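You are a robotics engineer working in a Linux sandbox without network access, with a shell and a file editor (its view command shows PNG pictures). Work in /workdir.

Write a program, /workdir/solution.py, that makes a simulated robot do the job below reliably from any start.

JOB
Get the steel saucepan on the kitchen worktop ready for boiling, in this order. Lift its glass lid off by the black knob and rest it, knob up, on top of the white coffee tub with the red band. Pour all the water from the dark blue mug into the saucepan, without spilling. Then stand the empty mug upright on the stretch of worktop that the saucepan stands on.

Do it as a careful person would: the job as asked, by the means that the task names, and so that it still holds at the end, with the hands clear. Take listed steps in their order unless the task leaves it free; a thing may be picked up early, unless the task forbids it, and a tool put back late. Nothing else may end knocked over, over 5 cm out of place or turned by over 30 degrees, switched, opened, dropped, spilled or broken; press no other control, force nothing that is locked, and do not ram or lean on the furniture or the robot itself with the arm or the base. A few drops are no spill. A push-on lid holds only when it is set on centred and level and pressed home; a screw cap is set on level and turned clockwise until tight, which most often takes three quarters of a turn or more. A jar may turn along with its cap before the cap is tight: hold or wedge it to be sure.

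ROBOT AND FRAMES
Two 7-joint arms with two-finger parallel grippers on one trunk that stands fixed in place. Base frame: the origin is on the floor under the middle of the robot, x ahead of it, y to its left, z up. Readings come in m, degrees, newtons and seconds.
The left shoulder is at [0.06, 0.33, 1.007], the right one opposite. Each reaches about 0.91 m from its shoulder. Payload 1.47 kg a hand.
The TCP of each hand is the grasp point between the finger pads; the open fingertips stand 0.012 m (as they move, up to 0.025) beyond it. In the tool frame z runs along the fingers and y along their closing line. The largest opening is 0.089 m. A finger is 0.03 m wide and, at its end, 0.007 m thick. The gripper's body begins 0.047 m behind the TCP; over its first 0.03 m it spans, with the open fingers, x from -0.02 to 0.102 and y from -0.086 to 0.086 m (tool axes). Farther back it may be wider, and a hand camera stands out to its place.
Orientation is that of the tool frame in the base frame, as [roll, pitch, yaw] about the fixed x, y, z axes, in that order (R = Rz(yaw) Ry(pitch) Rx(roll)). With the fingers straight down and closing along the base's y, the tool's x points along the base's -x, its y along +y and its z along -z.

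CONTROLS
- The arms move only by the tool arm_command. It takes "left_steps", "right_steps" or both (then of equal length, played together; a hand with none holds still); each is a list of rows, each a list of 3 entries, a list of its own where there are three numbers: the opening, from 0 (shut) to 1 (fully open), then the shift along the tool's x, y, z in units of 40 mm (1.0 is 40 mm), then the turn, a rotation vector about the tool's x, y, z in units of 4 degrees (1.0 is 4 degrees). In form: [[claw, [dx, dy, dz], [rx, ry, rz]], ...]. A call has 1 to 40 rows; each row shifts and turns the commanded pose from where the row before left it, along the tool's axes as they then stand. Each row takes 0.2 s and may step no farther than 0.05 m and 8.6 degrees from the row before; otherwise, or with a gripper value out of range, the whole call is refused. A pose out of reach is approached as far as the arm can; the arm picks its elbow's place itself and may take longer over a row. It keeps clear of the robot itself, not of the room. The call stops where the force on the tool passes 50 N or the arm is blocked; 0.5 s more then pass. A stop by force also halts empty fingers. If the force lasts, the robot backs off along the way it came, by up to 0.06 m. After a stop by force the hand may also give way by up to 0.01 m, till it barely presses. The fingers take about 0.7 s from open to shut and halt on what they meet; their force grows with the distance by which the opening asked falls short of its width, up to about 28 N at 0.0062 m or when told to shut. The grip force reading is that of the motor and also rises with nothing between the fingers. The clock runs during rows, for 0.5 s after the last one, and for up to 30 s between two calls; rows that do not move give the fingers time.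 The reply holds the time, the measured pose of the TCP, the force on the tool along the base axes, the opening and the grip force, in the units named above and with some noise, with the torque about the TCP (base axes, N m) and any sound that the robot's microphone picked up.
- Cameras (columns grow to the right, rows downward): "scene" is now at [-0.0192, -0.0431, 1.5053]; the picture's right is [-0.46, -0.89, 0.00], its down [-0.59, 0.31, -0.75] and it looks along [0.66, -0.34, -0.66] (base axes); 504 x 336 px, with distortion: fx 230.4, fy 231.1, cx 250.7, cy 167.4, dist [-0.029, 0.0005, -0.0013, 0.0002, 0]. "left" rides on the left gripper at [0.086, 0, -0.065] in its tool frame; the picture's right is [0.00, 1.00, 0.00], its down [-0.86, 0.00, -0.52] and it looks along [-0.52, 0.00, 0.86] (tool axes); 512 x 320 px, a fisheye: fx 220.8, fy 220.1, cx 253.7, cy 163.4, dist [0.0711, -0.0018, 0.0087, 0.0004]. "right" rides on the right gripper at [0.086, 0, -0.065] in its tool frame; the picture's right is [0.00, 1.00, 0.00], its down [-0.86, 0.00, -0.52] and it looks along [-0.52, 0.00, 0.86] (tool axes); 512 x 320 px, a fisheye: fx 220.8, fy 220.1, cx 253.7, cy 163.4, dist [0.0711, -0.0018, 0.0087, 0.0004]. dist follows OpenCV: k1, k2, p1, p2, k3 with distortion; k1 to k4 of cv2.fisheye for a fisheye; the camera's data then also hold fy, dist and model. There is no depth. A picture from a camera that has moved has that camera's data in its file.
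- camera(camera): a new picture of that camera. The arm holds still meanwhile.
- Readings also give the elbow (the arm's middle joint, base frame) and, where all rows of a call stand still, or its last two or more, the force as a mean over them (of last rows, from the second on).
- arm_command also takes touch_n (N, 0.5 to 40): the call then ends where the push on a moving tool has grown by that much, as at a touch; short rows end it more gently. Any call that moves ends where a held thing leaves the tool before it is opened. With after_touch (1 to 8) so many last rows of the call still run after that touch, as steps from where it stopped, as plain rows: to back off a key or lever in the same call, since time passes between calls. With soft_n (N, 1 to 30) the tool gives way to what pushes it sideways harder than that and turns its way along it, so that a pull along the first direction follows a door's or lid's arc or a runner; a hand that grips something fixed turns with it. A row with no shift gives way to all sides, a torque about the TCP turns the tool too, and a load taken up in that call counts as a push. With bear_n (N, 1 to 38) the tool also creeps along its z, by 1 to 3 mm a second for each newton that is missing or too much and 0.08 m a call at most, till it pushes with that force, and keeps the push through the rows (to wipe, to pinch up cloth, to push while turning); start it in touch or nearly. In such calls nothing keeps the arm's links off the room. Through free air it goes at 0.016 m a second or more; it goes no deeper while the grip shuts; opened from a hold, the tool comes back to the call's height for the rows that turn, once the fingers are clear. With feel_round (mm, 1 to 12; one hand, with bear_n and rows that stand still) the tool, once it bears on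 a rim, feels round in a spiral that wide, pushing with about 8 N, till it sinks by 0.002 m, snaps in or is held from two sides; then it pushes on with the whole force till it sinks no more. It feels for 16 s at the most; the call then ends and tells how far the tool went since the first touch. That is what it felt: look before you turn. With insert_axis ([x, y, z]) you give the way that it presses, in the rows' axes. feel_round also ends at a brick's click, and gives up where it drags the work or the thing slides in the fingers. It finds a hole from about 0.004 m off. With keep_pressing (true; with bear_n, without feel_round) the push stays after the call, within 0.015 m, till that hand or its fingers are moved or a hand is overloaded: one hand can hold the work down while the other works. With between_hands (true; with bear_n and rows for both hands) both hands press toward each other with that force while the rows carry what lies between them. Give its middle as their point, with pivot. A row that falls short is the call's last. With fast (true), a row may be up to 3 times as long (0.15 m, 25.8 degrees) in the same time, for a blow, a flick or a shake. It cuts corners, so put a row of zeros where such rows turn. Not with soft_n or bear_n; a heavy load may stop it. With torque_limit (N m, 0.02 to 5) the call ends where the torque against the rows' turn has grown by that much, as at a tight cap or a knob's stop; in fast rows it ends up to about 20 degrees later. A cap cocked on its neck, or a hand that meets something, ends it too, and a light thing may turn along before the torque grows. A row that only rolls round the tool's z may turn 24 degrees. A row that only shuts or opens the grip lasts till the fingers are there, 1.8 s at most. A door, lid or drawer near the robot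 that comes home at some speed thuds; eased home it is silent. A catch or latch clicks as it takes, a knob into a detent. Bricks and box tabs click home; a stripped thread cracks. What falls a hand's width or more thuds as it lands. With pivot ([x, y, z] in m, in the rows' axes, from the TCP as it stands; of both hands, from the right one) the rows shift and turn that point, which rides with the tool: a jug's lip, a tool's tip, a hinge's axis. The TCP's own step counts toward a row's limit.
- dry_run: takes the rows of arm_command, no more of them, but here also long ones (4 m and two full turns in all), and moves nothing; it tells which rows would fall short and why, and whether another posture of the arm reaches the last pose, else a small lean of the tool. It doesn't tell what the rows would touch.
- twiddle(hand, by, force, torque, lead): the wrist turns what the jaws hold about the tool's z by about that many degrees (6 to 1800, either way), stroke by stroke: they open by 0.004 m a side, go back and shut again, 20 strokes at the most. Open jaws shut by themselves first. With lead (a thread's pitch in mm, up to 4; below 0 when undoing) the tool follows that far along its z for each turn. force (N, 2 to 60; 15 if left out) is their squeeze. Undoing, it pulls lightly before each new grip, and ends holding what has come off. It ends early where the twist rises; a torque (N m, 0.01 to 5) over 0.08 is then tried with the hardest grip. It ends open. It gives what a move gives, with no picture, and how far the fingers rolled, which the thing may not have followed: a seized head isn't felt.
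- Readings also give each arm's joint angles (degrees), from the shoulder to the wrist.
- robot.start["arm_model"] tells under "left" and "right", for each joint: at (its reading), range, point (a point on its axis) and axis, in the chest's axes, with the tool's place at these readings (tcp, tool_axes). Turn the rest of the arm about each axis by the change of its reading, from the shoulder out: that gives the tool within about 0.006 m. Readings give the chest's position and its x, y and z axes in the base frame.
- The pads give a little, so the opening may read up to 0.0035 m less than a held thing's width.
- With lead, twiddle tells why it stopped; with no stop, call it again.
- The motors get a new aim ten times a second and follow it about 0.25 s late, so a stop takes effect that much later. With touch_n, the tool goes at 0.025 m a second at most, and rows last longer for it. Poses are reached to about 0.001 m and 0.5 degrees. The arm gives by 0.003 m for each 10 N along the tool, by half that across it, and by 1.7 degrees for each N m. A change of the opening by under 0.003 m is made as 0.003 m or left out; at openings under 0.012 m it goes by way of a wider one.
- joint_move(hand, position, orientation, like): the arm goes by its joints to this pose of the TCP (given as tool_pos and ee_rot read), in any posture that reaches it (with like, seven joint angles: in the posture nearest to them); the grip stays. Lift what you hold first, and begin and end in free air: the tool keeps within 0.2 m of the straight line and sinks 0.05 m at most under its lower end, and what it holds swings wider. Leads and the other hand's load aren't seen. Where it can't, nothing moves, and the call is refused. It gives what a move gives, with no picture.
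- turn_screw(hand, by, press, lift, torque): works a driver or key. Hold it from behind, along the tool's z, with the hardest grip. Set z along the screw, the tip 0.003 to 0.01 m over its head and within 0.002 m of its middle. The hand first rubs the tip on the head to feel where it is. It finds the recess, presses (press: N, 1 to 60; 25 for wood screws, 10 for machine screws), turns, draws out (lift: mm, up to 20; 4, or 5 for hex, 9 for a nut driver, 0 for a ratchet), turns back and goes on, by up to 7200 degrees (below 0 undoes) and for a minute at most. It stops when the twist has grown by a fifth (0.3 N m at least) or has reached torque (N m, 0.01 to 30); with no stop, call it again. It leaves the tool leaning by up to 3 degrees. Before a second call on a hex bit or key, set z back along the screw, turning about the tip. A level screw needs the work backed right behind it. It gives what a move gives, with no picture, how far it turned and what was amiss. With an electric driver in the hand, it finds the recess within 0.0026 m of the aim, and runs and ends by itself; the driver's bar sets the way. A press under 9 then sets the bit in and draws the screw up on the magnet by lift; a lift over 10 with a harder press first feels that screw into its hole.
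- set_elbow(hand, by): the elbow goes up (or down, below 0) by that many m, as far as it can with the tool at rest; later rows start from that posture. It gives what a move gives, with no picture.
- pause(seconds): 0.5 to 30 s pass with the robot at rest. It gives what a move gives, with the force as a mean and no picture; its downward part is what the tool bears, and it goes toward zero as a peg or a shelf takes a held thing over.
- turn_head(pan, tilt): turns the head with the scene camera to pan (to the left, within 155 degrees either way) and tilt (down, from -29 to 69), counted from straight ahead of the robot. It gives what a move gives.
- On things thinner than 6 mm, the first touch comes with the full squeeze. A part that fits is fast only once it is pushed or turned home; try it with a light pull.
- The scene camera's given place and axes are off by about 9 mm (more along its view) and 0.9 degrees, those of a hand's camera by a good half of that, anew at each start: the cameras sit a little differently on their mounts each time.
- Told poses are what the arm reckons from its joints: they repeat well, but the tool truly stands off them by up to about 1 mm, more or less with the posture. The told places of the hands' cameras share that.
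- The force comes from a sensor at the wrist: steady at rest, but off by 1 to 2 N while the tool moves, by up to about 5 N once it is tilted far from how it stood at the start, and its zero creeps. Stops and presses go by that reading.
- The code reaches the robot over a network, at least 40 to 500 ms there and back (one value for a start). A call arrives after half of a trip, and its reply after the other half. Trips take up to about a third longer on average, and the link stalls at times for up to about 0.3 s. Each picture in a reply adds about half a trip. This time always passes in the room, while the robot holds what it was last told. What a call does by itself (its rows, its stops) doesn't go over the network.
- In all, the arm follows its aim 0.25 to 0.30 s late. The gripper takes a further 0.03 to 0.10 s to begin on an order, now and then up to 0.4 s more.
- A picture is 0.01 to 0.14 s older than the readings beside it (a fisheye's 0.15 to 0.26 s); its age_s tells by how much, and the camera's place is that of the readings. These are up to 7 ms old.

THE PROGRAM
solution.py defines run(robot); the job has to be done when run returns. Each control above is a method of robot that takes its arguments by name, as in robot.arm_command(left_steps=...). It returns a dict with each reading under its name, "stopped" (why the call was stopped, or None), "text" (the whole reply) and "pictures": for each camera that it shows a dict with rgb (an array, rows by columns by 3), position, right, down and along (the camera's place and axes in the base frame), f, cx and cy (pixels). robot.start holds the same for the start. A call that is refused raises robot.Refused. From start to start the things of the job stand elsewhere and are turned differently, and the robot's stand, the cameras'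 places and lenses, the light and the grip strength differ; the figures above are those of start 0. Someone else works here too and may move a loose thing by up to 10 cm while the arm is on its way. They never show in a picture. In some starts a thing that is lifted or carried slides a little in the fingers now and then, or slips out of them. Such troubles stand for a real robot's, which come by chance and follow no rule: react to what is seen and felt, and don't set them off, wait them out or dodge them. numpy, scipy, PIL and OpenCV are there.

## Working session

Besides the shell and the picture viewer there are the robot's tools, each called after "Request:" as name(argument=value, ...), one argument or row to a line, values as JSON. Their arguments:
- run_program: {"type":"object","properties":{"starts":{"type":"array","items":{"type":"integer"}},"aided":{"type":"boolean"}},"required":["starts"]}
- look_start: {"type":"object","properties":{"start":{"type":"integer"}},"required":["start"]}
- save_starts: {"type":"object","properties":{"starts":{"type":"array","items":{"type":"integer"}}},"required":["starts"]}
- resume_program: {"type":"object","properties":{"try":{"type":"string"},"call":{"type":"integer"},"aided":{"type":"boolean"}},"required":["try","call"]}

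Start 0 reads:
time_s: 0.0
left_tool_pos: [0.3192, -0.0284, 1.2675]
left_ee_rot: [-180.0, 0.0, -179.9]
left_ft_force: [0.0, 0.0, 0.0]
left_wrist_torque: [0.0, 0.0, 0.0]
left_gripper_width: 0.0888
left_grip_force: 0.0
left_joint angles: [50.9, 9.1, 4.1, 53.6, -0.7, 117.4, -125.4]
left_elbow: [0.119, 0.2519, 1.288]
right_tool_pos: [0.2741, -0.2794, 1.2403]
right_ee_rot: [-180.0, 0.0, 180.0]
right_ft_force: [0.0, 0.0, 0.0]
right_wrist_torque: [0.0, 0.0, 0.0]
right_gripper_width: 0.0888
right_grip_force: 0.1
right_joint angles: [69.8, -44.6, -22.0, 100.7, -17.7, 120.4, -135.5]
right_elbow: [0.0189, -0.497, 1.2499]
chest position: [0.0001, -0.0001, 1.007]
chest axes: [[1.0, 0.0002, 0.0], [-0.0002, 1.0, 0.0], [0.0, 0.0, 1.0]]
head pan, tilt: [-27.5, 41.6]
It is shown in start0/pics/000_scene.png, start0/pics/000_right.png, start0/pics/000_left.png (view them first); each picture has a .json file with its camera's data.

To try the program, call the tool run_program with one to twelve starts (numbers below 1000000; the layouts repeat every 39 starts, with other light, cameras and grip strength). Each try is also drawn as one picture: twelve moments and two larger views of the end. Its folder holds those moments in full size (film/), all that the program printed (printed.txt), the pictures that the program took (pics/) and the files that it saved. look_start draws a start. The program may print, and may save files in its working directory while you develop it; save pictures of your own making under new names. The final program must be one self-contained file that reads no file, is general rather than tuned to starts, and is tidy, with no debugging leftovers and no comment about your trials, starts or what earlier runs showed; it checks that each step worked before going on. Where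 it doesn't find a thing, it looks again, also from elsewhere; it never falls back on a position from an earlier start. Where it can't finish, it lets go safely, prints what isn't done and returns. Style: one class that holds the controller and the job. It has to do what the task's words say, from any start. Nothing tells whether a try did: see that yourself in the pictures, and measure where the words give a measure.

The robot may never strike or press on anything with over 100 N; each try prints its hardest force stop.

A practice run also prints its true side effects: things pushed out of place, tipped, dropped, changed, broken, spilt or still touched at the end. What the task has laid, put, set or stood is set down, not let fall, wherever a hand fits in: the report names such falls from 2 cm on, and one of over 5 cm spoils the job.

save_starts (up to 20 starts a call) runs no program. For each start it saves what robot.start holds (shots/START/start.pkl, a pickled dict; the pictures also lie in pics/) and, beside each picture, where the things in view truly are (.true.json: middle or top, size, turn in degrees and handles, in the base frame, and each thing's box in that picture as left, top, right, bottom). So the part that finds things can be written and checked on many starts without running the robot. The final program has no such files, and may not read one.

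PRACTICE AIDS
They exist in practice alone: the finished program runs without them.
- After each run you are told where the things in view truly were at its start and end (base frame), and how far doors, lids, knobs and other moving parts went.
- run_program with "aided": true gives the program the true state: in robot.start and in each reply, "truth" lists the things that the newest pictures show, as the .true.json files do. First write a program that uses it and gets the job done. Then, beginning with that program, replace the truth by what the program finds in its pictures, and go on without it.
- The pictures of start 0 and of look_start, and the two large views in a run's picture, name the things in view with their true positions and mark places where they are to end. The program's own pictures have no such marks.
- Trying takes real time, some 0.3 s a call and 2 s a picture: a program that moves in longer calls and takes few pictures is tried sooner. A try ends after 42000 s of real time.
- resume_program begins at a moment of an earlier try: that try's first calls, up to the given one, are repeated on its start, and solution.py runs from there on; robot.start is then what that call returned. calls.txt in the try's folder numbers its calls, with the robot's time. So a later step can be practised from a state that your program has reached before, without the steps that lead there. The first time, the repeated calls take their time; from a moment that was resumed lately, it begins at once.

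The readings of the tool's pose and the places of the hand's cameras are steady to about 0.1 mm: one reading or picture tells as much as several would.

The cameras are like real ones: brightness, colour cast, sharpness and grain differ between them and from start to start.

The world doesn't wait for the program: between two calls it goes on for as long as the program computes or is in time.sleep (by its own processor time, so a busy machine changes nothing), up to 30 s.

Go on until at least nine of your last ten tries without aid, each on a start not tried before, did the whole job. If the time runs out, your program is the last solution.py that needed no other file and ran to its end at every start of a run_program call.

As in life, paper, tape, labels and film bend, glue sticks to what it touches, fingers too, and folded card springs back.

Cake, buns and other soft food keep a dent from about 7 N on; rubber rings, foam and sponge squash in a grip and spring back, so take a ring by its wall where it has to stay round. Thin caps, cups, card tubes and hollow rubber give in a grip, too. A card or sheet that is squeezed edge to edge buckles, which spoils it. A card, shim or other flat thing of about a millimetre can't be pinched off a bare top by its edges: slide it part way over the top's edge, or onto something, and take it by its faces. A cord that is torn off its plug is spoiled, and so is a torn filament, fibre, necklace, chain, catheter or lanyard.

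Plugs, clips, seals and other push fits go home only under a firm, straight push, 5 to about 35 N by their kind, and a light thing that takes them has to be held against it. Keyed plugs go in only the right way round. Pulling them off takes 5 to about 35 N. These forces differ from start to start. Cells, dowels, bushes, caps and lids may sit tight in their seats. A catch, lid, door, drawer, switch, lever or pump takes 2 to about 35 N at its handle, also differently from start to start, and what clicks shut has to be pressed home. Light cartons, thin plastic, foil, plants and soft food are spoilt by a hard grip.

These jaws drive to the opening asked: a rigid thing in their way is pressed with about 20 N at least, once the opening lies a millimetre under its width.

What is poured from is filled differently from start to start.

```bash
cd /workdir; ls -laR . | head -50; cat start0/pics/*.json; nproc; free -g; python3 -V; python3 -c "import cv2, scipy, numpy; print(cv2.__version__, scipy.__version__, numpy.__version__)"; pip list 2>/dev/null
```

```text
.:
total 16
drwxr-xr-x  4 agent agent 4096 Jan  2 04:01 .
drwxr-xr-x 22 root  root  4096 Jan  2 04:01 ..
drwxr-xr-x  2 agent agent 4096 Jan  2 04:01 pics
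drwxr-xr-x  3 agent agent 4096 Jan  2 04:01 start0

./pics:
total 8
drwxr-xr-x 2 agent agent 4096 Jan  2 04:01 .
drwxr-xr-x 4 agent agent 4096 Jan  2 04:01 ..

./start0:
total 12
drwxr-xr-x 3 agent agent 4096 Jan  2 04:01 .
drwxr-xr-x 4 agent agent 4096 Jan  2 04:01 ..
drwxr-xr-x 2 agent agent 4096 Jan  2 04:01 pics

./start0/pics:
total 852
drwxr-xr-x 2 agent agent   4096 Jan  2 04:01 .
drwxr-xr-x 3 agent agent   4096 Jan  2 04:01 ..
-rw-r--r-- 1 agent agent    269 Jan  1  1970 000_left.json
-rw-r--r-- 1 agent agent 276138 Jan  1  1970 000_left.png
-rw-r--r-- 1 agent agent    267 Jan  1  1970 000_right.json
-rw-r--r-- 1 agent agent 293454 Jan  1  1970 000_right.png
-rw-r--r-- 1 agent agent    278 Jan  1  1970 000_scene.json
-rw-r--r-- 1 agent agent 277042 Jan  1  1970 000_scene.png
{"position": [0.2337, -0.028, 1.3313], "right": [-0.0002, 1.0, -0.0006], "down": [0.856, 0.0005, 0.517], "along": [0.517, -0.0004, -0.856], "f": 220.8, "cx": 253.7, "cy": 163.4, "fy": 220.1, "dist": [0.0711, -0.0018, 0.0087, 0.0004], "model": "fisheye", "age_s": 0.207}{"position": [0.1879, -0.2795, 1.305], "right": [0.0002, 1.0, 0.0], "down": [0.8559, -0.0002, 0.5171], "along": [0.5171, -0.0001, -0.8559], "f": 220.8, "cx": 253.7, "cy": 163.4, "fy": 220.1, "dist": [0.0711, -0.0018, 0.0087, 0.0004], "model": "fisheye", "age_s": 0.2}{"position": [-0.0192, -0.0431, 1.5053], "right": [-0.4614, -0.8872, 0.0], "down": [-0.5895, 0.3066, -0.7473], "along": [0.663, -0.3448, -0.6645], "f": 230.4, "cx": 250.7, "cy": 167.4, "fy": 231.1, "dist": [-0.029, 0.0005, -0.0013, 0.0002, 0], "model": "radial", "age_s": 0.042}2
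               total        used        free      shared  buff/cache   available
Mem:               3           0           3           0           0           3
Swap:              0           0           0
Python 3.13.15
4.12.0 1.16.1 2.3.5
```

View /workdir/start0/pics/000_scene.png

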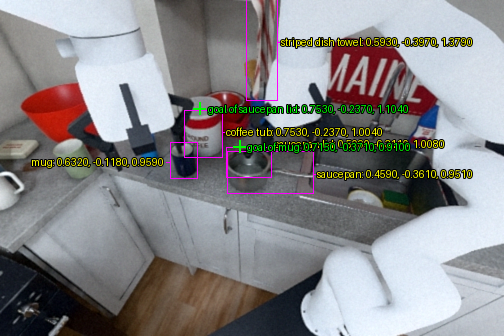

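View /workdir/start0/pics/000_right.png

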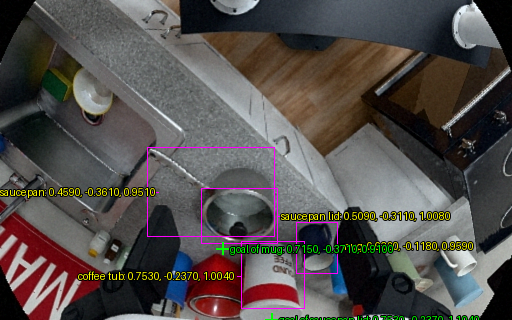

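View /workdir/start0/pics/000_left.png

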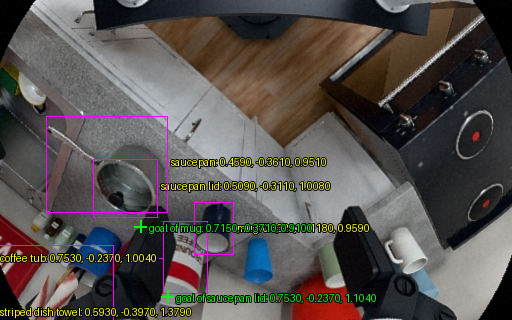

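Request:
save_starts(
  starts=[0,1,2,3,4,5,6,7,8,9,10,11,12,13,14,15,16,17,18,19],
)

```text
shots/0: start.pkl, pics/000_scene.true.json, pics/000_right.true.json, pics/000_left.true.json
shots/1: start.pkl, pics/000_scene.true.json, pics/000_right.true.json, pics/000_left.true.json
shots/2: start.pkl, pics/000_scene.true.json, pics/000_right.true.json, pics/000_left.true.json
shots/3: start.pkl, pics/000_scene.true.json, pics/000_right.true.json, pics/000_left.true.json
shots/4: start.pkl, pics/000_scene.true.json, pics/000_right.true.json, pics/000_left.true.json
shots/5: start.pkl, pics/000_scene.true.json, pics/000_right.true.json, pics/000_left.true.json
shots/6: start.pkl, pics/000_scene.true.json, pics/000_right.true.json, pics/000_left.true.json
shots/7: start.pkl, pics/000_scene.true.json, pics/000_right.true.json, pics/000_left.true.json
shots/8: start.pkl, pics/000_scene.true.json, pics/000_right.true.json, pics/000_left.true.json
shots/9: start.pkl, pics/000_scene.true.json, pics/000_right.true.json, pics/000_left.true.json
shots/10: start.pkl, pics/000_scene.true.json, pics/000_right.true.json, pics/000_left.true.json
shots/11: start.pkl, pics/000_scene.true.json, pics/000_right.true.json, pics/000_left.true.json
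shots/12: start.pkl, pics/000_scene.true.json, pics/000_right.true.json, pics/000_left.true.json
shots/13: start.pkl, pics/000_scene.true.json, pics/000_right.true.json, pics/000_left.true.json
shots/14: start.pkl, pics/000_scene.true.json, pics/000_right.true.json, pics/000_left.true.json
shots/15: start.pkl, pics/000_scene.true.json, pics/000_right.true.json, pics/000_left.true.json
shots/16: start.pkl, pics/000_scene.true.json, pics/000_right.true.json, pics/000_left.true.json
shots/17: start.pkl, pics/000_scene.true.json, pics/000_right.true.json, pics/000_left.true.json
shots/18: start.pkl, pics/000_scene.true.json, pics/000_right.true.json, pics/000_left.true.json
shots/19: start.pkl, pics/000_scene.true.json, pics/000_right.true.json, pics/000_left.true.json
```

Request:
look_start(
  start=1,
)

```text
time_s: 0.0
left_tool_pos: [0.3196, -0.0241, 1.2399]
left_ee_rot: [-180.0, 0.0, 180.0]
left_ft_force: [0.0, 0.0, 0.0]
left_wrist_torque: [0.0, 0.0, 0.0]
left_gripper_width: 0.0888
left_grip_force: 0.1
left_joint angles: [48.9, 3.0, 5.2, 67.0, -0.3, 110.0, -126.0]
left_elbow: [0.1008, 0.2759, 1.297]
right_tool_pos: [0.2704, -0.3754, 1.2946]
right_ee_rot: [-180.0, 0.0, 180.0]
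right_ft_force: [0.0, 0.0, 0.0]
right_wrist_torque: [0.0, 0.0, 0.0]
right_gripper_width: 0.0888
right_grip_force: 0.1
right_joint angles: [-53.9, -33.7, 17.3, 85.9, 11.7, 126.0, 147.6]
right_elbow: [0.0009, -0.2232, 1.279]
chest position: [0.0, 0.0001, 1.0072]
chest axes: [[1.0, 0.0002, 0.0], [-0.0002, 1.0, 0.0], [0.0, 0.0, 1.0]]
head pan, tilt: [-29.3, 38.1]
pictures: runs/002_start1/pics/000_scene.png, runs/002_start1/pics/000_right.png, runs/002_start1/pics/000_left.png
```

Request:
save_starts(
  starts=[20,21,22,23,24,25,26,27,28,29,30,31,32,33,34,35,36,37,38,39],
)

```text
shots/20: start.pkl, pics/000_scene.true.json, pics/000_right.true.json, pics/000_left.true.json
shots/21: start.pkl, pics/000_scene.true.json, pics/000_right.true.json, pics/000_left.true.json
shots/22: start.pkl, pics/000_scene.true.json, pics/000_right.true.json, pics/000_left.true.json
shots/23: start.pkl, pics/000_scene.true.json, pics/000_right.true.json, pics/000_left.true.json
shots/24: start.pkl, pics/000_scene.true.json, pics/000_right.true.json, pics/000_left.true.json
shots/25: start.pkl, pics/000_scene.true.json, pics/000_right.true.json, pics/000_left.true.json
shots/26: start.pkl, pics/000_scene.true.json, pics/000_right.true.json, pics/000_left.true.json
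shots/27: start.pkl, pics/000_scene.true.json, pics/000_right.true.json, pics/000_left.true.json
shots/28: start.pkl, pics/000_scene.true.json, pics/000_right.true.json, pics/000_left.true.json
shots/29: start.pkl, pics/000_scene.true.json, pics/000_right.true.json, pics/000_left.true.json
shots/30: start.pkl, pics/000_scene.true.json, pics/000_right.true.json, pics/000_left.true.json
shots/31: start.pkl, pics/000_scene.true.json, pics/000_right.true.json, pics/000_left.true.json
shots/32: start.pkl, pics/000_scene.true.json, pics/000_right.true.json, pics/000_left.true.json
shots/33: start.pkl, pics/000_scene.true.json, pics/000_right.true.json, pics/000_left.true.json
shots/34: start.pkl, pics/000_scene.true.json, pics/000_right.true.json, pics/000_left.true.json
shots/35: start.pkl, pics/000_scene.true.json, pics/000_right.true.json, pics/000_left.true.json
shots/36: start.pkl, pics/000_scene.true.json, pics/000_right.true.json, pics/000_left.true.json
shots/37: start.pkl, pics/000_scene.true.json, pics/000_right.true.json, pics/000_left.true.json
shots/38: start.pkl, pics/000_scene.true.json, pics/000_right.true.json, pics/000_left.true.json
shots/39: start.pkl, pics/000_scene.true.json, pics/000_right.true.json, pics/000_left.true.json
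```

```bash
cd /workdir; ls shots/0 shots/0/pics; cat shots/0/pics/*.true.json; python3 -c "
import pickle
d=pickle.load(open('shots/0/start.pkl','rb'))
for k,v in d.items():
    if k=='pictures':
        for kk,vv in v.items(): print(kk,{a:(b if a!='rgb' else b.shape) for a,b in vv.items()})
    else: print(k,repr(v))
"
```

```text
shots/0:
pics
start.pkl

shots/0/pics:
000_left.json
000_left.png
000_left.true.json
000_right.json
000_right.png
000_right.true.json
000_scene.json
000_scene.png
000_scene.true.json
{"time_s": 0.0, "things": [{"name": "saucepan lid", "centre": [0.509, -0.311, 1.008], "size": [0.153, 0.153, 0.05], "yaw": -135.0, "tilt": 0, "foot_top_z": [0.983, 1.033], "handles": [[0.509, -0.311, 1.028]], "box": [93, 159, 157, 217]}, {"name": "coffee tub", "centre": [0.753, -0.237, 1.004], "size": [0.148, 0.148, 0.187], "yaw": -135.0, "tilt": 0, "foot_top_z": [0.91, 1.097], "box": [163, 221, 207, 293]}, {"name": "mug", "centre": [0.632, -0.118, 0.959], "size": [0.119, 0.08, 0.098], "yaw": 164.0, "tilt": 0, "foot_top_z": [0.91, 1.008], "handles": [[0.582, -0.104, 0.966]], "box": [194, 202, 233, 254]}, {"name": "saucepan", "centre": [0.459, -0.361, 0.951], "size": [0.293, 0.151, 0.083], "yaw": -135.0, "tilt": 0, "foot_top_z": [0.91, 0.993], "handles": [[0.393, -0.427, 0.982]], "box": [46, 116, 167, 212]}, {"name": "left kitchen worktop", "top": [0.715, -0.371, 0.91], "size": [0.497, 0.596], "yaw": -135.0}, {"name": "striped dish towel", "centre": [0.593, -0.397, 1.379], "corners": [[0.66, -0.449, 1.189], [0.66, -0.424, 1.187], [0.551, -0.335, 1.441], [0.524, -0.379, 1.581]], "top_z": 1.6, "own_corners": [[0.585, -0.381, 1.164], [0.586, -0.437, 1.18], [0.524, -0.379, 1.581], [0.644, -0.375, 1.492]], "lies_open": 0.14, "box": [-17, 245, 113, 395]}]}{"time_s": 0.0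, "things": [{"name": "saucepan lid", "centre": [0.509, -0.311, 1.008], "size": [0.153, 0.153, 0.05], "yaw": -135.0, "tilt": 0, "foot_top_z": [0.983, 1.033], "handles": [[0.509, -0.311, 1.028]], "box": [201, 188, 277, 243]}, {"name": "coffee tub", "centre": [0.753, -0.237, 1.004], "size": [0.148, 0.148, 0.187], "yaw": -135.0, "tilt": 0, "foot_top_z": [0.91, 1.097], "box": [241, 241, 304, 308]}, {"name": "mug", "centre": [0.632, -0.118, 0.959], "size": [0.119, 0.08, 0.098], "yaw": 164.0, "tilt": 0, "foot_top_z": [0.91, 1.008], "handles": [[0.582, -0.104, 0.966]], "box": [296, 222, 337, 273]}, {"name": "saucepan", "centre": [0.459, -0.361, 0.951], "size": [0.293, 0.151, 0.083], "yaw": -135.0, "tilt": 0, "foot_top_z": [0.91, 0.993], "handles": [[0.393, -0.427, 0.982]], "box": [147, 147, 274, 236]}, {"name": "left kitchen worktop", "top": [0.715, -0.371, 0.91], "size": [0.497, 0.596], "yaw": -135.0}, {"name": "striped dish towel", "centre": [0.593, -0.397, 1.379], "corners": [[0.66, -0.449, 1.189], [0.66, -0.424, 1.187], [0.551, -0.335, 1.441], [0.524, -0.379, 1.581]], "top_z": 1.6, "own_corners": [[0.585, -0.381, 1.164], [0.586, -0.437, 1.18], [0.524, -0.379, 1.581], [0.644, -0.375, 1.492]], "lies_open": 0.14}]}{"time_s": 0.0, "things": [{"name": "saucepan lid", "centre": [0.509, -0.311, 1.008], "size": [0.153, 0.153, 0.05], "yaw": -135.0, "tilt": 0, "foot_top_z": [0.983, 1.033], "handles": [[0.509, -0.311, 1.028]], "box": [226, 147, 271, 177]}, {"name": "coffee tub", "centre": [0.753, -0.237, 1.004], "size": [0.148, 0.148, 0.187], "yaw": -135.0, "tilt": 0, "foot_top_z": [0.91, 1.097], "box": [184, 110, 222, 157]}, {"name": "mug", "centre": [0.632, -0.118, 0.959], "size": [0.119, 0.08, 0.098], "yaw": 164.0, "tilt": 0, "foot_top_z": [0.91, 1.008], "handles": [[0.582, -0.104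, 0.966]], "box": [170, 142, 197, 178]}, {"name": "saucepan", "centre": [0.459, -0.361, 0.951], "size": [0.293, 0.151, 0.083], "yaw": -135.0, "tilt": 0, "foot_top_z": [0.91, 0.993], "handles": [[0.393, -0.427, 0.982]], "box": [227, 151, 313, 193]}, {"name": "left kitchen worktop", "top": [0.715, -0.371, 0.91], "size": [0.497, 0.596], "yaw": -135.0}, {"name": "striped dish towel", "centre": [0.593, -0.397, 1.379], "corners": [[0.66, -0.449, 1.189], [0.66, -0.424, 1.187], [0.551, -0.335, 1.441], [0.524, -0.379, 1.581]], "top_z": 1.6, "own_corners": [[0.585, -0.381, 1.164], [0.586, -0.437, 1.18], [0.524, -0.379, 1.581], [0.644, -0.375, 1.492]], "lies_open": 0.14, "box": [246, -10, 277, 100]}]}stopped None
text 'time_s: 0.0\nleft_tool_pos: [0.3192, -0.0284, 1.2675]\nleft_ee_rot: [-180.0, 0.0, -179.9]\nleft_ft_force: [0.0, 0.0, 0.0]\nleft_wrist_torque: [0.0, 0.0, 0.0]\nleft_gripper_width: 0.0888\nleft_grip_force: 0.0\nleft_joint angles: [50.9, 9.1, 4.1, 53.6, -0.7, 117.4, -125.4]\nleft_elbow: [0.119, 0.2519, 1.288]\nright_tool_pos: [0.2741, -0.2794, 1.2403]\nright_ee_rot: [-180.0, 0.0, 180.0]\nright_ft_force: [0.0, 0.0, 0.0]\nright_wrist_torque: [0.0, 0.0, 0.0]\nright_gripper_width: 0.0888\nright_grip_force: 0.1\nright_joint angles: [69.8, -44.6, -22.0, 100.7, -17.7, 120.4, -135.5]\nright_elbow: [0.0189, -0.497, 1.2499]\nchest position: [0.0001, -0.0001, 1.007]\nchest axes: [[1.0, 0.0002, 0.0], [-0.0002, 1.0, 0.0], [0.0, 0.0, 1.0]]\nhead pan, tilt: [-27.5, 41.6]'
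time_s 0.0
left_tool_pos [0.3192, -0.0284, 1.2675]
left_ee_rot [-180.0, 0.0, -179.9]
left_ft_force [0.0, 0.0, 0.0]
left_wrist_torque [0.0, 0.0, 0.0]
left_gripper_width 0.0888
left_grip_force 0.0
left_joint angles [50.9, 9.1, 4.1, 53.6, -0.7, 117.4, -125.4]
left_elbow [0.119, 0.2519, 1.288]
right_tool_pos [0.2741, -0.2794, 1.2403]
right_ee_rot [-180.0, 0.0, 180.0]
right_ft_force [0.0, 0.0, 0.0]
right_wrist_torque [0.0, 0.0, 0.0]
right_gripper_width 0.0888
right_grip_force 0.1
right_joint angles [69.8, -44.6, -22.0, 100.7, -17.7, 120.4, -135.5]
right_elbow [0.0189, -0.497, 1.2499]
chest position [0.0001, -0.0001, 1.007]
chest axes [[1.0, 0.0002, 0.0], [-0.0002, 1.0, 0.0], [0.0, 0.0, 1.0]]
head pan, tilt [-27.5, 41.6]
scene {'position': array([-0.0192, -0.0431,  1.5053]), 'right': array([-0.4614, -0.8872,  0.    ]), 'down': array([-0.5895,  0.3066, -0.7473]), 'along': array([ 0.663 , -0.3448, -0.6645]), 'f': 230.4, 'cx': 250.7, 'cy': 167.4, 'fy': 231.1, 'dist': array([-0.029 ,  0.0005, -0.0013,  0.0002,  0.    ]), 'model': 'radial', 'age_s': 0.042, 'rgb': (336, 504, 3)}
right {'position': array([ 0.1879, -0.2795,  1.305 ]), 'right': array([2.e-04, 1.e+00, 0.e+00]), 'down': array([ 8.559e-01, -2.000e-04,  5.171e-01]), 'along': array([ 5.171e-01, -1.000e-04, -8.559e-01]), 'f': 220.8, 'cx': 253.7, 'cy': 163.4, 'fy': 220.1, 'dist': array([ 0.0711, -0.0018,  0.0087,  0.0004]), 'model': 'fisheye', 'age_s': 0.2, 'rgb': (320, 512, 3)}
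left {'position': array([ 0.2337, -0.028 ,  1.3313]), 'right': array([-2.e-04,  1.e+00, -6.e-04]), 'down': array([8.56e-01, 5.00e-04, 5.17e-01]), 'along': array([ 5.17e-01, -4.00e-04, -8.56e-01]), 'f': 220.8, 'cx': 253.7, 'cy': 163.4, 'fy': 220.1, 'dist': array([ 0.0711, -0.0018,  0.0087,  0.0004]), 'model': 'fisheye', 'age_s': 0.207, 'rgb': (320, 512, 3)}
arm_model {'left': {'at': [50.89, 9.06, 4.1, 53.58, -0.74, 117.38, -125.36], 'range': [[-175.0, 175.0], [-116.0, 118.0], [-175.0, 175.0], [-3.0, 181.0], [-175.0, 175.0], [-95.0, 178.0], [-175.0, 175.0]], 'point': [[0.06, 0.33, 0.0], [0.06, 0.33, 0.0], [0.0891, 0.2942, 0.2893], [0.1188, 0.2517, 0.2811], [0.2751, 0.0334, 0.5074], [0.2751, 0.0334, 0.5074], [0.3192, -0.0285, 0.4104]], 'axis': [[0.0, 0.0, -1.0], [0.7759, 0.6309, 0.0], [-0.0993, 0.1221, -0.9875], [0.8185, 0.5744, -0.0113], [-0.5143, 0.7239, -0.4599], [0.8151, 0.5793, 0.0003], [-0.0003, -0.0001, 1.0]], 'slides': [False, False, False, False, False, False, False], 'tcp': [0.3192, -0.0285, 0.2606], 'tool_axes': [[-1.0, -0.0008, -0.0003], [-0.0008, 1.0, 0.0001], [0.0003, 0.0001, -1.0]]}, 'right': {'at': [69.75, -44.56, -21.97, 100.74, -17.73, 120.38, -135.51], 'range': [[-175.0, 175.0], [-116.0, 118.0], [-175.0, 175.0], [-3.0, 181.0], [-175.0, 175.0], [-95.0, 178.0], [-175.0, 175.0]], 'point': [[0.06, -0.33, 0.0], [0.06, -0.33, 0.0], [-0.0111, -0.5229, 0.2088], [0.0193, -0.4971, 0.2429], [0.2197, -0.3331, 0.48], [0.2197, -0.3331, 0.48], [0.274, -0.2797, 0.3831]], 'axis': [[0.0, 0.0, 1.0], [-0.9382, 0.3461, 0.0], [-0.2428, -0.6582, 0.7126], [-0.7778, 0.5711, 0.2625], [0.6148, 0.6046, 0.5064], [-0.7011, 0.713, -0.0001], [0.0006, 0.0004, -1.0]], 'slides': [False, False, False, False, False, False, False], 'tcp': [0.2741, -0.2797, 0.2333], 'tool_axes': [[-1.0, -0.0004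, -0.0006], [-0.0004, 1.0, 0.0004], [0.0006, 0.0004, -1.0]]}}
```

```bash
cd /workdir; mkdir -p dev; cat > dev/tab.py <<'E'
import json,pickle,numpy as np
for s in range(40):
    T={}
    for c in ['scene','right','left']:
        for t in json.load(open(f'shots/{s}/pics/000_{c}.true.json'))['things']: T[t['name']]=t
    d=pickle.load(open(f'shots/{s}/start.pkl','rb'))
    print(s, 'L',d['left_tool_pos'],'R',d['right_tool_pos'],d['head pan, tilt'])
    for k,t in T.items():
        print('    ',k,t.get('centre',t.get('top')),t.get('size'),t.get('yaw'),t.get('handles'),t.get('foot_top_z'))
E
python3 dev/tab.py | head -150
```

```text
0 L [0.3192, -0.0284, 1.2675] R [0.2741, -0.2794, 1.2403] [-27.5, 41.6]
     saucepan lid [0.509, -0.311, 1.008] [0.153, 0.153, 0.05] -135.0 [[0.509, -0.311, 1.028]] [0.983, 1.033]
     coffee tub [0.753, -0.237, 1.004] [0.148, 0.148, 0.187] -135.0 None [0.91, 1.097]
     mug [0.632, -0.118, 0.959] [0.119, 0.08, 0.098] 164.0 [[0.582, -0.104, 0.966]] [0.91, 1.008]
     saucepan [0.459, -0.361, 0.951] [0.293, 0.151, 0.083] -135.0 [[0.393, -0.427, 0.982]] [0.91, 0.993]
     left kitchen worktop [0.715, -0.371, 0.91] [0.497, 0.596] -135.0 None None
     striped dish towel [0.593, -0.397, 1.379] None None None None
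1 L [0.3196, -0.0241, 1.2399] R [0.2704, -0.3754, 1.2946] [-29.3, 38.1]
     saucepan lid [0.509, -0.382, 1.008] [0.153, 0.153, 0.05] -135.0 [[0.509, -0.382, 1.028]] [0.983, 1.033]
     coffee tub [0.753, -0.307, 1.004] [0.148, 0.148, 0.187] -135.0 None [0.91, 1.097]
     mug [0.614, -0.204, 0.959] [0.119, 0.08, 0.098] -112.0 [[0.594, -0.253, 0.966]] [0.91, 1.008]
     saucepan [0.459, -0.432, 0.951] [0.293, 0.151, 0.083] -135.0 [[0.394, -0.497, 0.982]] [0.91, 0.993]
     left kitchen worktop [0.715, -0.442, 0.91] [0.497, 0.596] -135.0 None None
     striped dish towel [0.593, -0.467, 1.379] None None None None
2 L [0.3144, -0.0622, 1.2397] R [0.1953, -0.2538, 1.3488] [-30.7, 29.4]
     saucepan lid [0.509, -0.382, 1.008] [0.153, 0.153, 0.05] -135.0 [[0.509, -0.382, 1.028]] [0.983, 1.033]
     coffee tub [0.747, -0.275, 1.004] [0.148, 0.148, 0.187] 47.0 None [0.91, 1.097]
     mug [0.573, -0.224, 0.959] [0.119, 0.08, 0.098] 146.0 [[0.529, -0.195, 0.966]] [0.91, 1.008]
     saucepan [0.459, -0.432, 0.951] [0.293, 0.151, 0.083] -135.0 [[0.394, -0.497, 0.982]] [0.91, 0.993]
     left kitchen worktop [0.715, -0.442, 0.91] [0.497, 0.596] -135.0 None None
3 L [0.3195, -0.0213, 1.2404] R [0.2472, -0.3045, 1.3104] [-33.0, 42.9]
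     saucepan lid [0.509, -0.311, 1.008] [0.153, 0.153, 0.05] -135.0 [[0.509, -0.311, 1.028]] [0.983, 1.033]
     coffee tub [0.784, -0.212, 1.004] [0.148, 0.148, 0.187] -127.0 None [0.91, 1.097]
     mug [0.62, -0.089, 0.959] [0.119, 0.08, 0.098] -43.0 [[0.659, -0.124, 0.966]] [0.91, 1.008]
     saucepan [0.459, -0.361, 0.951] [0.293, 0.151, 0.083] -135.0 [[0.393, -0.427, 0.982]] [0.91, 0.993]
     left kitchen worktop [0.715, -0.371, 0.91] [0.497, 0.596] -135.0 None None
     striped dish towel [0.593, -0.397, 1.379] None None None None
4 L [0.4609, 0.0389, 1.2403] R [0.2786, -0.2751, 1.2869] [-15.5, 41.2]
     saucepan lid [0.509, -0.311, 1.008] [0.153, 0.153, 0.05] -135.0 [[0.509, -0.311, 1.028]] [0.983, 1.033]
     coffee tub [0.753, -0.237, 1.004] [0.148, 0.148, 0.187] -135.0 None [0.91, 1.097]
     mug [0.672, -0.119, 0.959] [0.119, 0.08, 0.098] 30.0 [[0.718, -0.093, 0.966]] [0.91, 1.008]
     saucepan [0.459, -0.361, 0.951] [0.293, 0.151, 0.083] -135.0 [[0.393, -0.427, 0.982]] [0.91, 0.993]
     left kitchen worktop [0.715, -0.371, 0.91] [0.497, 0.596] -135.0 None None
     striped dish towel [0.593, -0.397, 1.379] None None None None
     plastic cup [0.778, -0.014, 0.965] [0.08, 0.078, 0.11] -135.0 None [0.91, 1.02]
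     lid [0.753, -0.237, 1.096] [0.156, 0.156, 0.01] -135.0 None [1.091, 1.101]
5 L [0.4623, 0.021, 1.2397] R [0.2764, -0.2773, 1.3045] [-13.8, 41.2]
     saucepan lid [0.544, -0.276, 1.008] [0.153, 0.153, 0.05] -135.0 [[0.544, -0.276, 1.028]] [0.983, 1.033]
     coffee tub [0.788, -0.202, 1.004] [0.148, 0.148, 0.187] -135.0 None [0.91, 1.097]
     mug [0.688, -0.075, 0.959] [0.119, 0.08, 0.098] -3.0 [[0.741, -0.077, 0.966]] [0.91, 1.008]
     saucepan [0.494, -0.326, 0.951] [0.293, 0.151, 0.083] -135.0 [[0.429, -0.391, 0.982]] [0.91, 0.993]
     left kitchen worktop [0.75, -0.336, 0.91] [0.497, 0.596] -135.0 None None
     striped dish towel [0.629, -0.361, 1.379] None None None None
     lid [0.788, -0.202, 1.096] [0.156, 0.156, 0.01] -135.0 None [1.091, 1.101]
     plastic cup [0.813, 0.021, 0.965] [0.08, 0.078, 0.11] -135.0 None [0.91, 1.02]
6 L [0.3911, 0.0185, 1.2868] R [0.2849, -0.3647, 1.297] [-19.8, 34.4]
     saucepan lid [0.544, -0.347, 1.008] [0.153, 0.153, 0.05] -135.0 [[0.544, -0.347, 1.028]] [0.983, 1.033]
     coffee tub [0.788, -0.272, 1.004] [0.148, 0.148, 0.187] -135.0 None [0.91, 1.097]
     mug [0.638, -0.193, 0.959] [0.119, 0.08, 0.098] 63.0 [[0.662, -0.146, 0.966]] [0.91, 1.008]
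     saucepan [0.494, -0.397, 0.951] [0.293, 0.151, 0.083] -135.0 [[0.429, -0.462, 0.982]] [0.91, 0.993]
     left kitchen worktop [0.75, -0.407, 0.91] [0.497, 0.596] -135.0 None None
     striped dish towel [0.629, -0.432, 1.379] None None None None
7 L [0.3191, -0.0281, 1.2402] R [0.2636, -0.2895, 1.2852] [-26.5, 43.4]
     saucepan lid [0.509, -0.311, 1.008] [0.153, 0.153, 0.05] -135.0 [[0.509, -0.311, 1.028]] [0.983, 1.033]
     coffee tub [0.738, -0.221, 1.004] [0.148, 0.148, 0.187] 143.0 None [0.91, 1.097]
     mug [0.584, -0.143, 0.959] [0.119, 0.08, 0.098] -110.0 [[0.567, -0.192, 0.966]] [0.91, 1.008]
     saucepan [0.459, -0.361, 0.951] [0.293, 0.151, 0.083] -135.0 [[0.393, -0.427, 0.982]] [0.91, 0.993]
     left kitchen worktop [0.715, -0.372, 0.91] [0.497, 0.596] -135.0 None None
     striped dish towel [0.593, -0.397, 1.379] None None None None
8 L [0.3201, -0.0124, 1.2397] R [0.2366, -0.2156, 1.3292] [-12.9, 43.6]
     saucepan lid [0.509, -0.311, 1.008] [0.153, 0.153, 0.05] -135.0 [[0.509, -0.311, 1.028]] [0.983, 1.033]
     coffee tub [0.753, -0.237, 1.004] [0.148, 0.148, 0.187] -135.0 None [0.91, 1.097]
     mug [0.616, -0.113, 0.959] [0.119, 0.08, 0.098] -174.0 [[0.564, -0.118, 0.966]] [0.91, 1.008]
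     saucepan [0.459, -0.361, 0.951] [0.293, 0.151, 0.083] -135.0 [[0.393, -0.427, 0.982]] [0.91, 0.993]
     left kitchen worktop [0.715, -0.372, 0.91] [0.497, 0.596] -135.0 None None
     striped dish towel [0.593, -0.397, 1.379] None None None None
9 L [0.3914, 0.0254, 1.2881] R [0.2674, -0.286, 1.2961] [-21.5, 32.5]
     saucepan lid [0.509, -0.311, 1.008] [0.153, 0.153, 0.05] -135.0 [[0.509, -0.311, 1.028]] [0.983, 1.033]
     coffee tub [0.753, -0.237, 1.004] [0.148, 0.148, 0.187] -135.0 None [0.91, 1.097]
     mug [0.645, -0.088, 0.959] [0.119, 0.08, 0.098] -29.0 [[0.691, -0.113, 0.966]] [0.91, 1.008]
     saucepan [0.459, -0.361, 0.951] [0.293, 0.151, 0.083] -135.0 [[0.393, -0.427, 0.982]] [0.91, 0.993]
     left kitchen worktop [0.715, -0.372, 0.91] [0.497, 0.596] -135.0 None None
     striped dish towel [0.593, -0.397, 1.379] None None None None
10 L [0.3196, -0.019, 1.2399] R [0.2067, -0.2442, 1.338] [-21.1, 48.8]
     saucepan lid [0.509, -0.311, 1.008] [0.153, 0.153, 0.05] -135.0 [[0.509, -0.311, 1.028]] [0.983, 1.033]
     coffee tub [0.753, -0.237, 1.004] [0.148, 0.148, 0.187] -135.0 None [0.91, 1.097]
     mug [0.627, -0.116, 0.959] [0.119, 0.08, 0.098] 55.0 [[0.657, -0.073, 0.966]] [0.91, 1.008]
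     saucepan [0.459, -0.361, 0.951] [0.293, 0.151, 0.083] -135.0 [[0.393, -0.427, 0.982]] [0.91, 0.993]
     left kitchen worktop [0.715, -0.372, 0.91] [0.497, 0.596] -135.0 None None
     striped dish towel [0.593, -0.397, 1.379] None None None None
11 L [0.4603, 0.0497, 1.2402] R [0.2125, -0.2396, 1.3174] [-26.9, 46.1]
     saucepan lid [0.58, -0.311, 1.008] [0.153, 0.153, 0.05] -135.0 [[0.58, -0.311, 1.028]] [0.983, 1.033]
     coffee tub [0.844, -0.225, 1.004] [0.148, 0.148, 0.187] 42.0 None [0.91, 1.097]
     mug [0.681, -0.157, 0.959] [0.119, 0.08, 0.098] 137.0 [[0.642, -0.121, 0.966]] [0.91, 1.008]
     saucepan [0.53, -0.361, 0.951] [0.293, 0.151, 0.083] -135.0 [[0.464, -0.427, 0.982]] [0.91, 0.993]
     left kitchen worktop [0.785, -0.371, 0.91] [0.497, 0.596] -135.0 None None
12 L [0.4621, 0.0144, 1.24] R [0.2667, -0.2871, 1.3014] [-14.6, 40.3]
     saucepan lid [0.544, -0.347, 1.008] [0.153, 0.153, 0.05] -135.0 [[0.544, -0.347, 1.028]] [0.983, 1.033]
     coffee tub [0.788, -0.272, 1.004] [0.148, 0.148, 0.187] -135.0 None [0.91, 1.097]
     mug [0.641, -0.154, 0.959] [0.119, 0.08, 0.098] -53.0 [[0.673, -0.196, 0.966]] [0.91, 1.008]
     saucepan [0.494, -0.397, 0.951] [0.293, 0.151, 0.083] -135.0 [[0.429, -0.462, 0.982]] [0.91, 0.993]
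     left kitchen worktop [0.75, -0.407, 0.91] [0.497, 0.596] -135.0 None None
     striped dish towel [0.629, -0.432, 1.379] None None None None
13 L [0.3896, 0.0358, 1.2797] R [0.205, -0.2461, 1.3474] [-31.3, 41.5]
     saucepan lid [0.509, -0.311, 1.008] [0.153, 0.153, 0.05] -135.0 [[0.509, -0.311, 1.028]] [0.983, 1.033]
     coffee tub [0.772, -0.219, 1.004] [0.148, 0.148, 0.187] 130.0 None [0.91, 1.097]
     mug [0.631, -0.125, 0.959] [0.119, 0.08, 0.098] -152.0 [[0.585, -0.149, 0.966]] [0.91, 1.008]
     saucepan [0.459, -0.361, 0.951] [0.293, 0.151, 0.083] -135.0 [[0.393, -0.427, 0.982]] [0.91, 0.993]
     left kitchen worktop [0.715, -0.371, 0.91] [0.497, 0.596] -135.0 None None
     striped dish towel [0.593, -0.397, 1.379] None None None None
14 L [0.3205, -0.0109, 1.24] R [0.2697, -0.2837, 1.2634] [-30.0, 34.6]
     saucepan lid [0.544, -0.347, 1.008] [0.153, 0.153, 0.05] -135.0 [[0.544, -0.347, 1.028]] [0.983, 1.033]
     coffee tub [0.768, -0.283, 1.004] [0.148, 0.148, 0.187] 49.0 None [0.91, 1.097]
     mug [0.682, -0.128, 0.959] [0.119, 0.08, 0.098] -112.0 [[0.662, -0.176, 0.966]] [0.91, 1.008]
     saucepan [0.494, -0.397, 0.951] [0.293, 0.151, 0.083] -135.0 [[0.429, -0.462, 0.982]] [0.91, 0.993]
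     left kitchen worktop [0.75, -0.407, 0.91] [0.497, 0.596] -135.0 None None
     striped dish towel [0.629, -0.432, 1.379] None None None None
15 L [0.3203, -0.0138, 1.2401] R [0.259, -0.3838, 1.275] [-30.6, 35.9]
     saucepan lid [0.509, -0.382, 1.008] [0.153, 0.153, 0.05] -135.0 [[0.509, -0.382, 1.028]] [0.983, 1.033]
     coffee tub [0.753, -0.307, 1.004] [0.148, 0.148, 0.187] -135.0 None [0.91, 1.097]
     mug [0.628, -0.21, 0.959] [0.119, 0.08, 0.098] 31.0 [[0.673, -0.184, 0.966]] [0.91, 1.008]
     saucepan [0.459, -0.432, 0.951] [0.293, 0.151, 0.083] -135.0 [[0.394, -0.497, 0.982]] [0.91, 0.993]
     left kitchen worktop [0.715, -0.442, 0.91] [0.497, 0.596] -135.0 None None
     striped dish towel [0.593, -0.467, 1.379] None None None None
16 L [0.4617, 0.0294, 1.2399] R [0.2339, -0.2192, 1.3123] [-27.9, 44.1]
     saucepan lid [0.509, -0.311, 1.008] [0.153, 0.153, 0.05] -135.0 [[0.509, -0.311, 1.028]] [0.983, 1.033]
     coffee tub [0.753, -0.237, 1.004] [0.148, 0.148, 0.187] -135.0 None [0.91, 1.097]
     mug [0.629, -0.134, 0.959] [0.119, 0.08, 0.098] 21.0 [[0.678, -0.115, 0.966]] [0.91, 1.008]
     saucepan [0.459, -0.361, 0.951] [0.293, 0.151, 0.083] -135.0 [[0.393, -0.427, 0.982]] [0.91, 0.993]
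     left kitchen worktop [0.715, -0.371, 0.91] [0.497, 0.596] -135.0 None None
     striped dish towel [0.593, -0.397, 1.379] None None None None
     lid [0.753, -0.237, 1.096] [0.156, 0.156, 0.01] -135.0 None [1.091, 1.101]
     plastic cup [0.778, -0.014, 0.965] [0.08, 0.078, 0.11] -135.0 None [0.91, 1.02]
17 L [0.3202, 0.0007, 1.2715] R [0.2735, -0.2801, 1.2405] [-19.4, 35.1]
     saucepan lid [0.651, -0.311, 1.008] [0.153, 0.153, 0.05] -135.0 [[0.651, -0.311, 1.028]] [0.983, 1.033]
     coffee tub [0.894, -0.237, 1.004] [0.148, 0.148, 0.187] -135.0 None [0.91, 1.097]
     mug [0.802, -0.098, 0.959] [0.119, 0.08, 0.098] 22.0 [[0.851, -0.078, 0.966]] [0.91, 1.008]
     saucepan [0.601, -0.361, 0.951] [0.293, 0.151, 0.083] -135.0 [[0.535, -0.427, 0.982]] [0.91, 0.993]
     left kitchen worktop [0.856, -0.372, 0.91] [0.497, 0.596] -135.0 None None
18 L [0.3196, -0.0198, 1.2401] R [0.2145, -0.238, 1.3432] [-21.2, 36.5]
     saucepan lid [0.509, -0.311, 1.008] [0.153, 0.153, 0.05] -135.0 [[0.509, -0.311, 1.028]] [0.983, 1.033]
     coffee tub [0.753, -0.237, 1.004] [0.148, 0.148, 0.187] -135.0 None [0.91, 1.097]
     mug [0.625, -0.111, 0.959] [0.119, 0.08, 0.098] -174.0 [[0.573, -0.116, 0.966]] [0.91, 1.008]
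     saucepan [0.459, -0.361, 0.951] [0.293, 0.151, 0.083] -135.0 [[0.393, -0.427, 0.982]] [0.91, 0.993]
     left kitchen worktop [0.715, -0.371, 0.91] [0.497, 0.596] -135.0 None None
     striped dish towel [0.593, -0.397, 1.379] None None None None
19 L [0.4623, 0.0262, 1.2399] R [0.2725, -0.2812, 1.296] [-25.3, 49.1]
     saucepan lid [0.509, -0.311, 1.008] [0.153, 0.153, 0.05] -135.0 [[0.509, -0.311, 1.028]] [0.983, 1.033]
     coffee tub [0.753, -0.237, 1.004] [0.148, 0.148, 0.187] -135.0 None [0.91, 1.097]
     mug [0.645, -0.122, 0.959] [0.119, 0.08, 0.098] -26.0 [[0.693, -0.145, 0.966]] [0.91, 1.008]
     saucepan [0.459, -0.361, 0.951] [0.293, 0.151, 0.083] -135.0 [[0.393, -0.427, 0.982]] [0.91, 0.993]
     left kitchen worktop [0.715, -0.372, 0.91] [0.497, 0.596] -135.0 None None
     striped dish towel [0.593, -0.397, 1.379] None None None None
     lid [0.753, -0.237, 1.096] [0.156, 0.156, 0.01] -135.0 None [1.091, 1.101]
     plastic cup [0.778, -0.014, 0.965] [0.08, 0.078, 0.11] -135.0 None [0.91, 1.02]
20 L [0.3202, -0.0008, 1.2402] R [0.298, -0.2534, 1.2611] [-33.4, 40.2]
     saucepan lid [0.545, -0.276, 1.008] [0.153, 0.153, 0.05] -135.0 [[0.545, -0.276, 1.028]] [0.983, 1.033]
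     coffee tub [0.824, -0.158, 1.004] [0.148, 0.148, 0.187] -132.0 None [0.91, 1.097]
     mug [0.681, -0.074, 0.959] [0.119, 0.08, 0.098] -4.0 [[0.733, -0.077, 0.966]] [0.91, 1.008]
     saucepan [0.495, -0.326, 0.951] [0.293, 0.151, 0.083] -135.0 [[0.429, -0.391, 0.982]] [0.91, 0.993]Traceback (most recent call last):
  File "/workdir/dev/tab.py", line 7, in <module>
    print(s, 'L',d['left_tool_pos'],'R',d['right_tool_pos'],d['head pan, tilt'])
    ~~~~~^^^^^^^^^^^^^^^^^^^^^^^^^^^^^^^^^^^^^^^^^^^^^^^^^^^^^^^^^^^^^^^^^^^^^^^
BrokenPipeError: [Errno 32] Broken pipe
```

```bash
cd /workdir; cat > dev/mont.py <<'E'
import cv2,numpy as np,sys
for k in range(4):
    ims=[]
    for s in range(k*12,min(40,k*12+12)):
        im=cv2.imread(f'shots/{s}/pics/000_scene.png'); cv2.putText(im,str(s),(5,25),0,0.8,(0,255,255),2); ims.append(im)
    while len(ims)<12: ims.append(ims[0]*0)
    cv2.imwrite(f'dev/m{k}.png',np.vstack([np.hstack(ims[i*3:i*3+3]) for i in range(4)]))
E
python3 dev/mont.py
```

```text
(no output)
```

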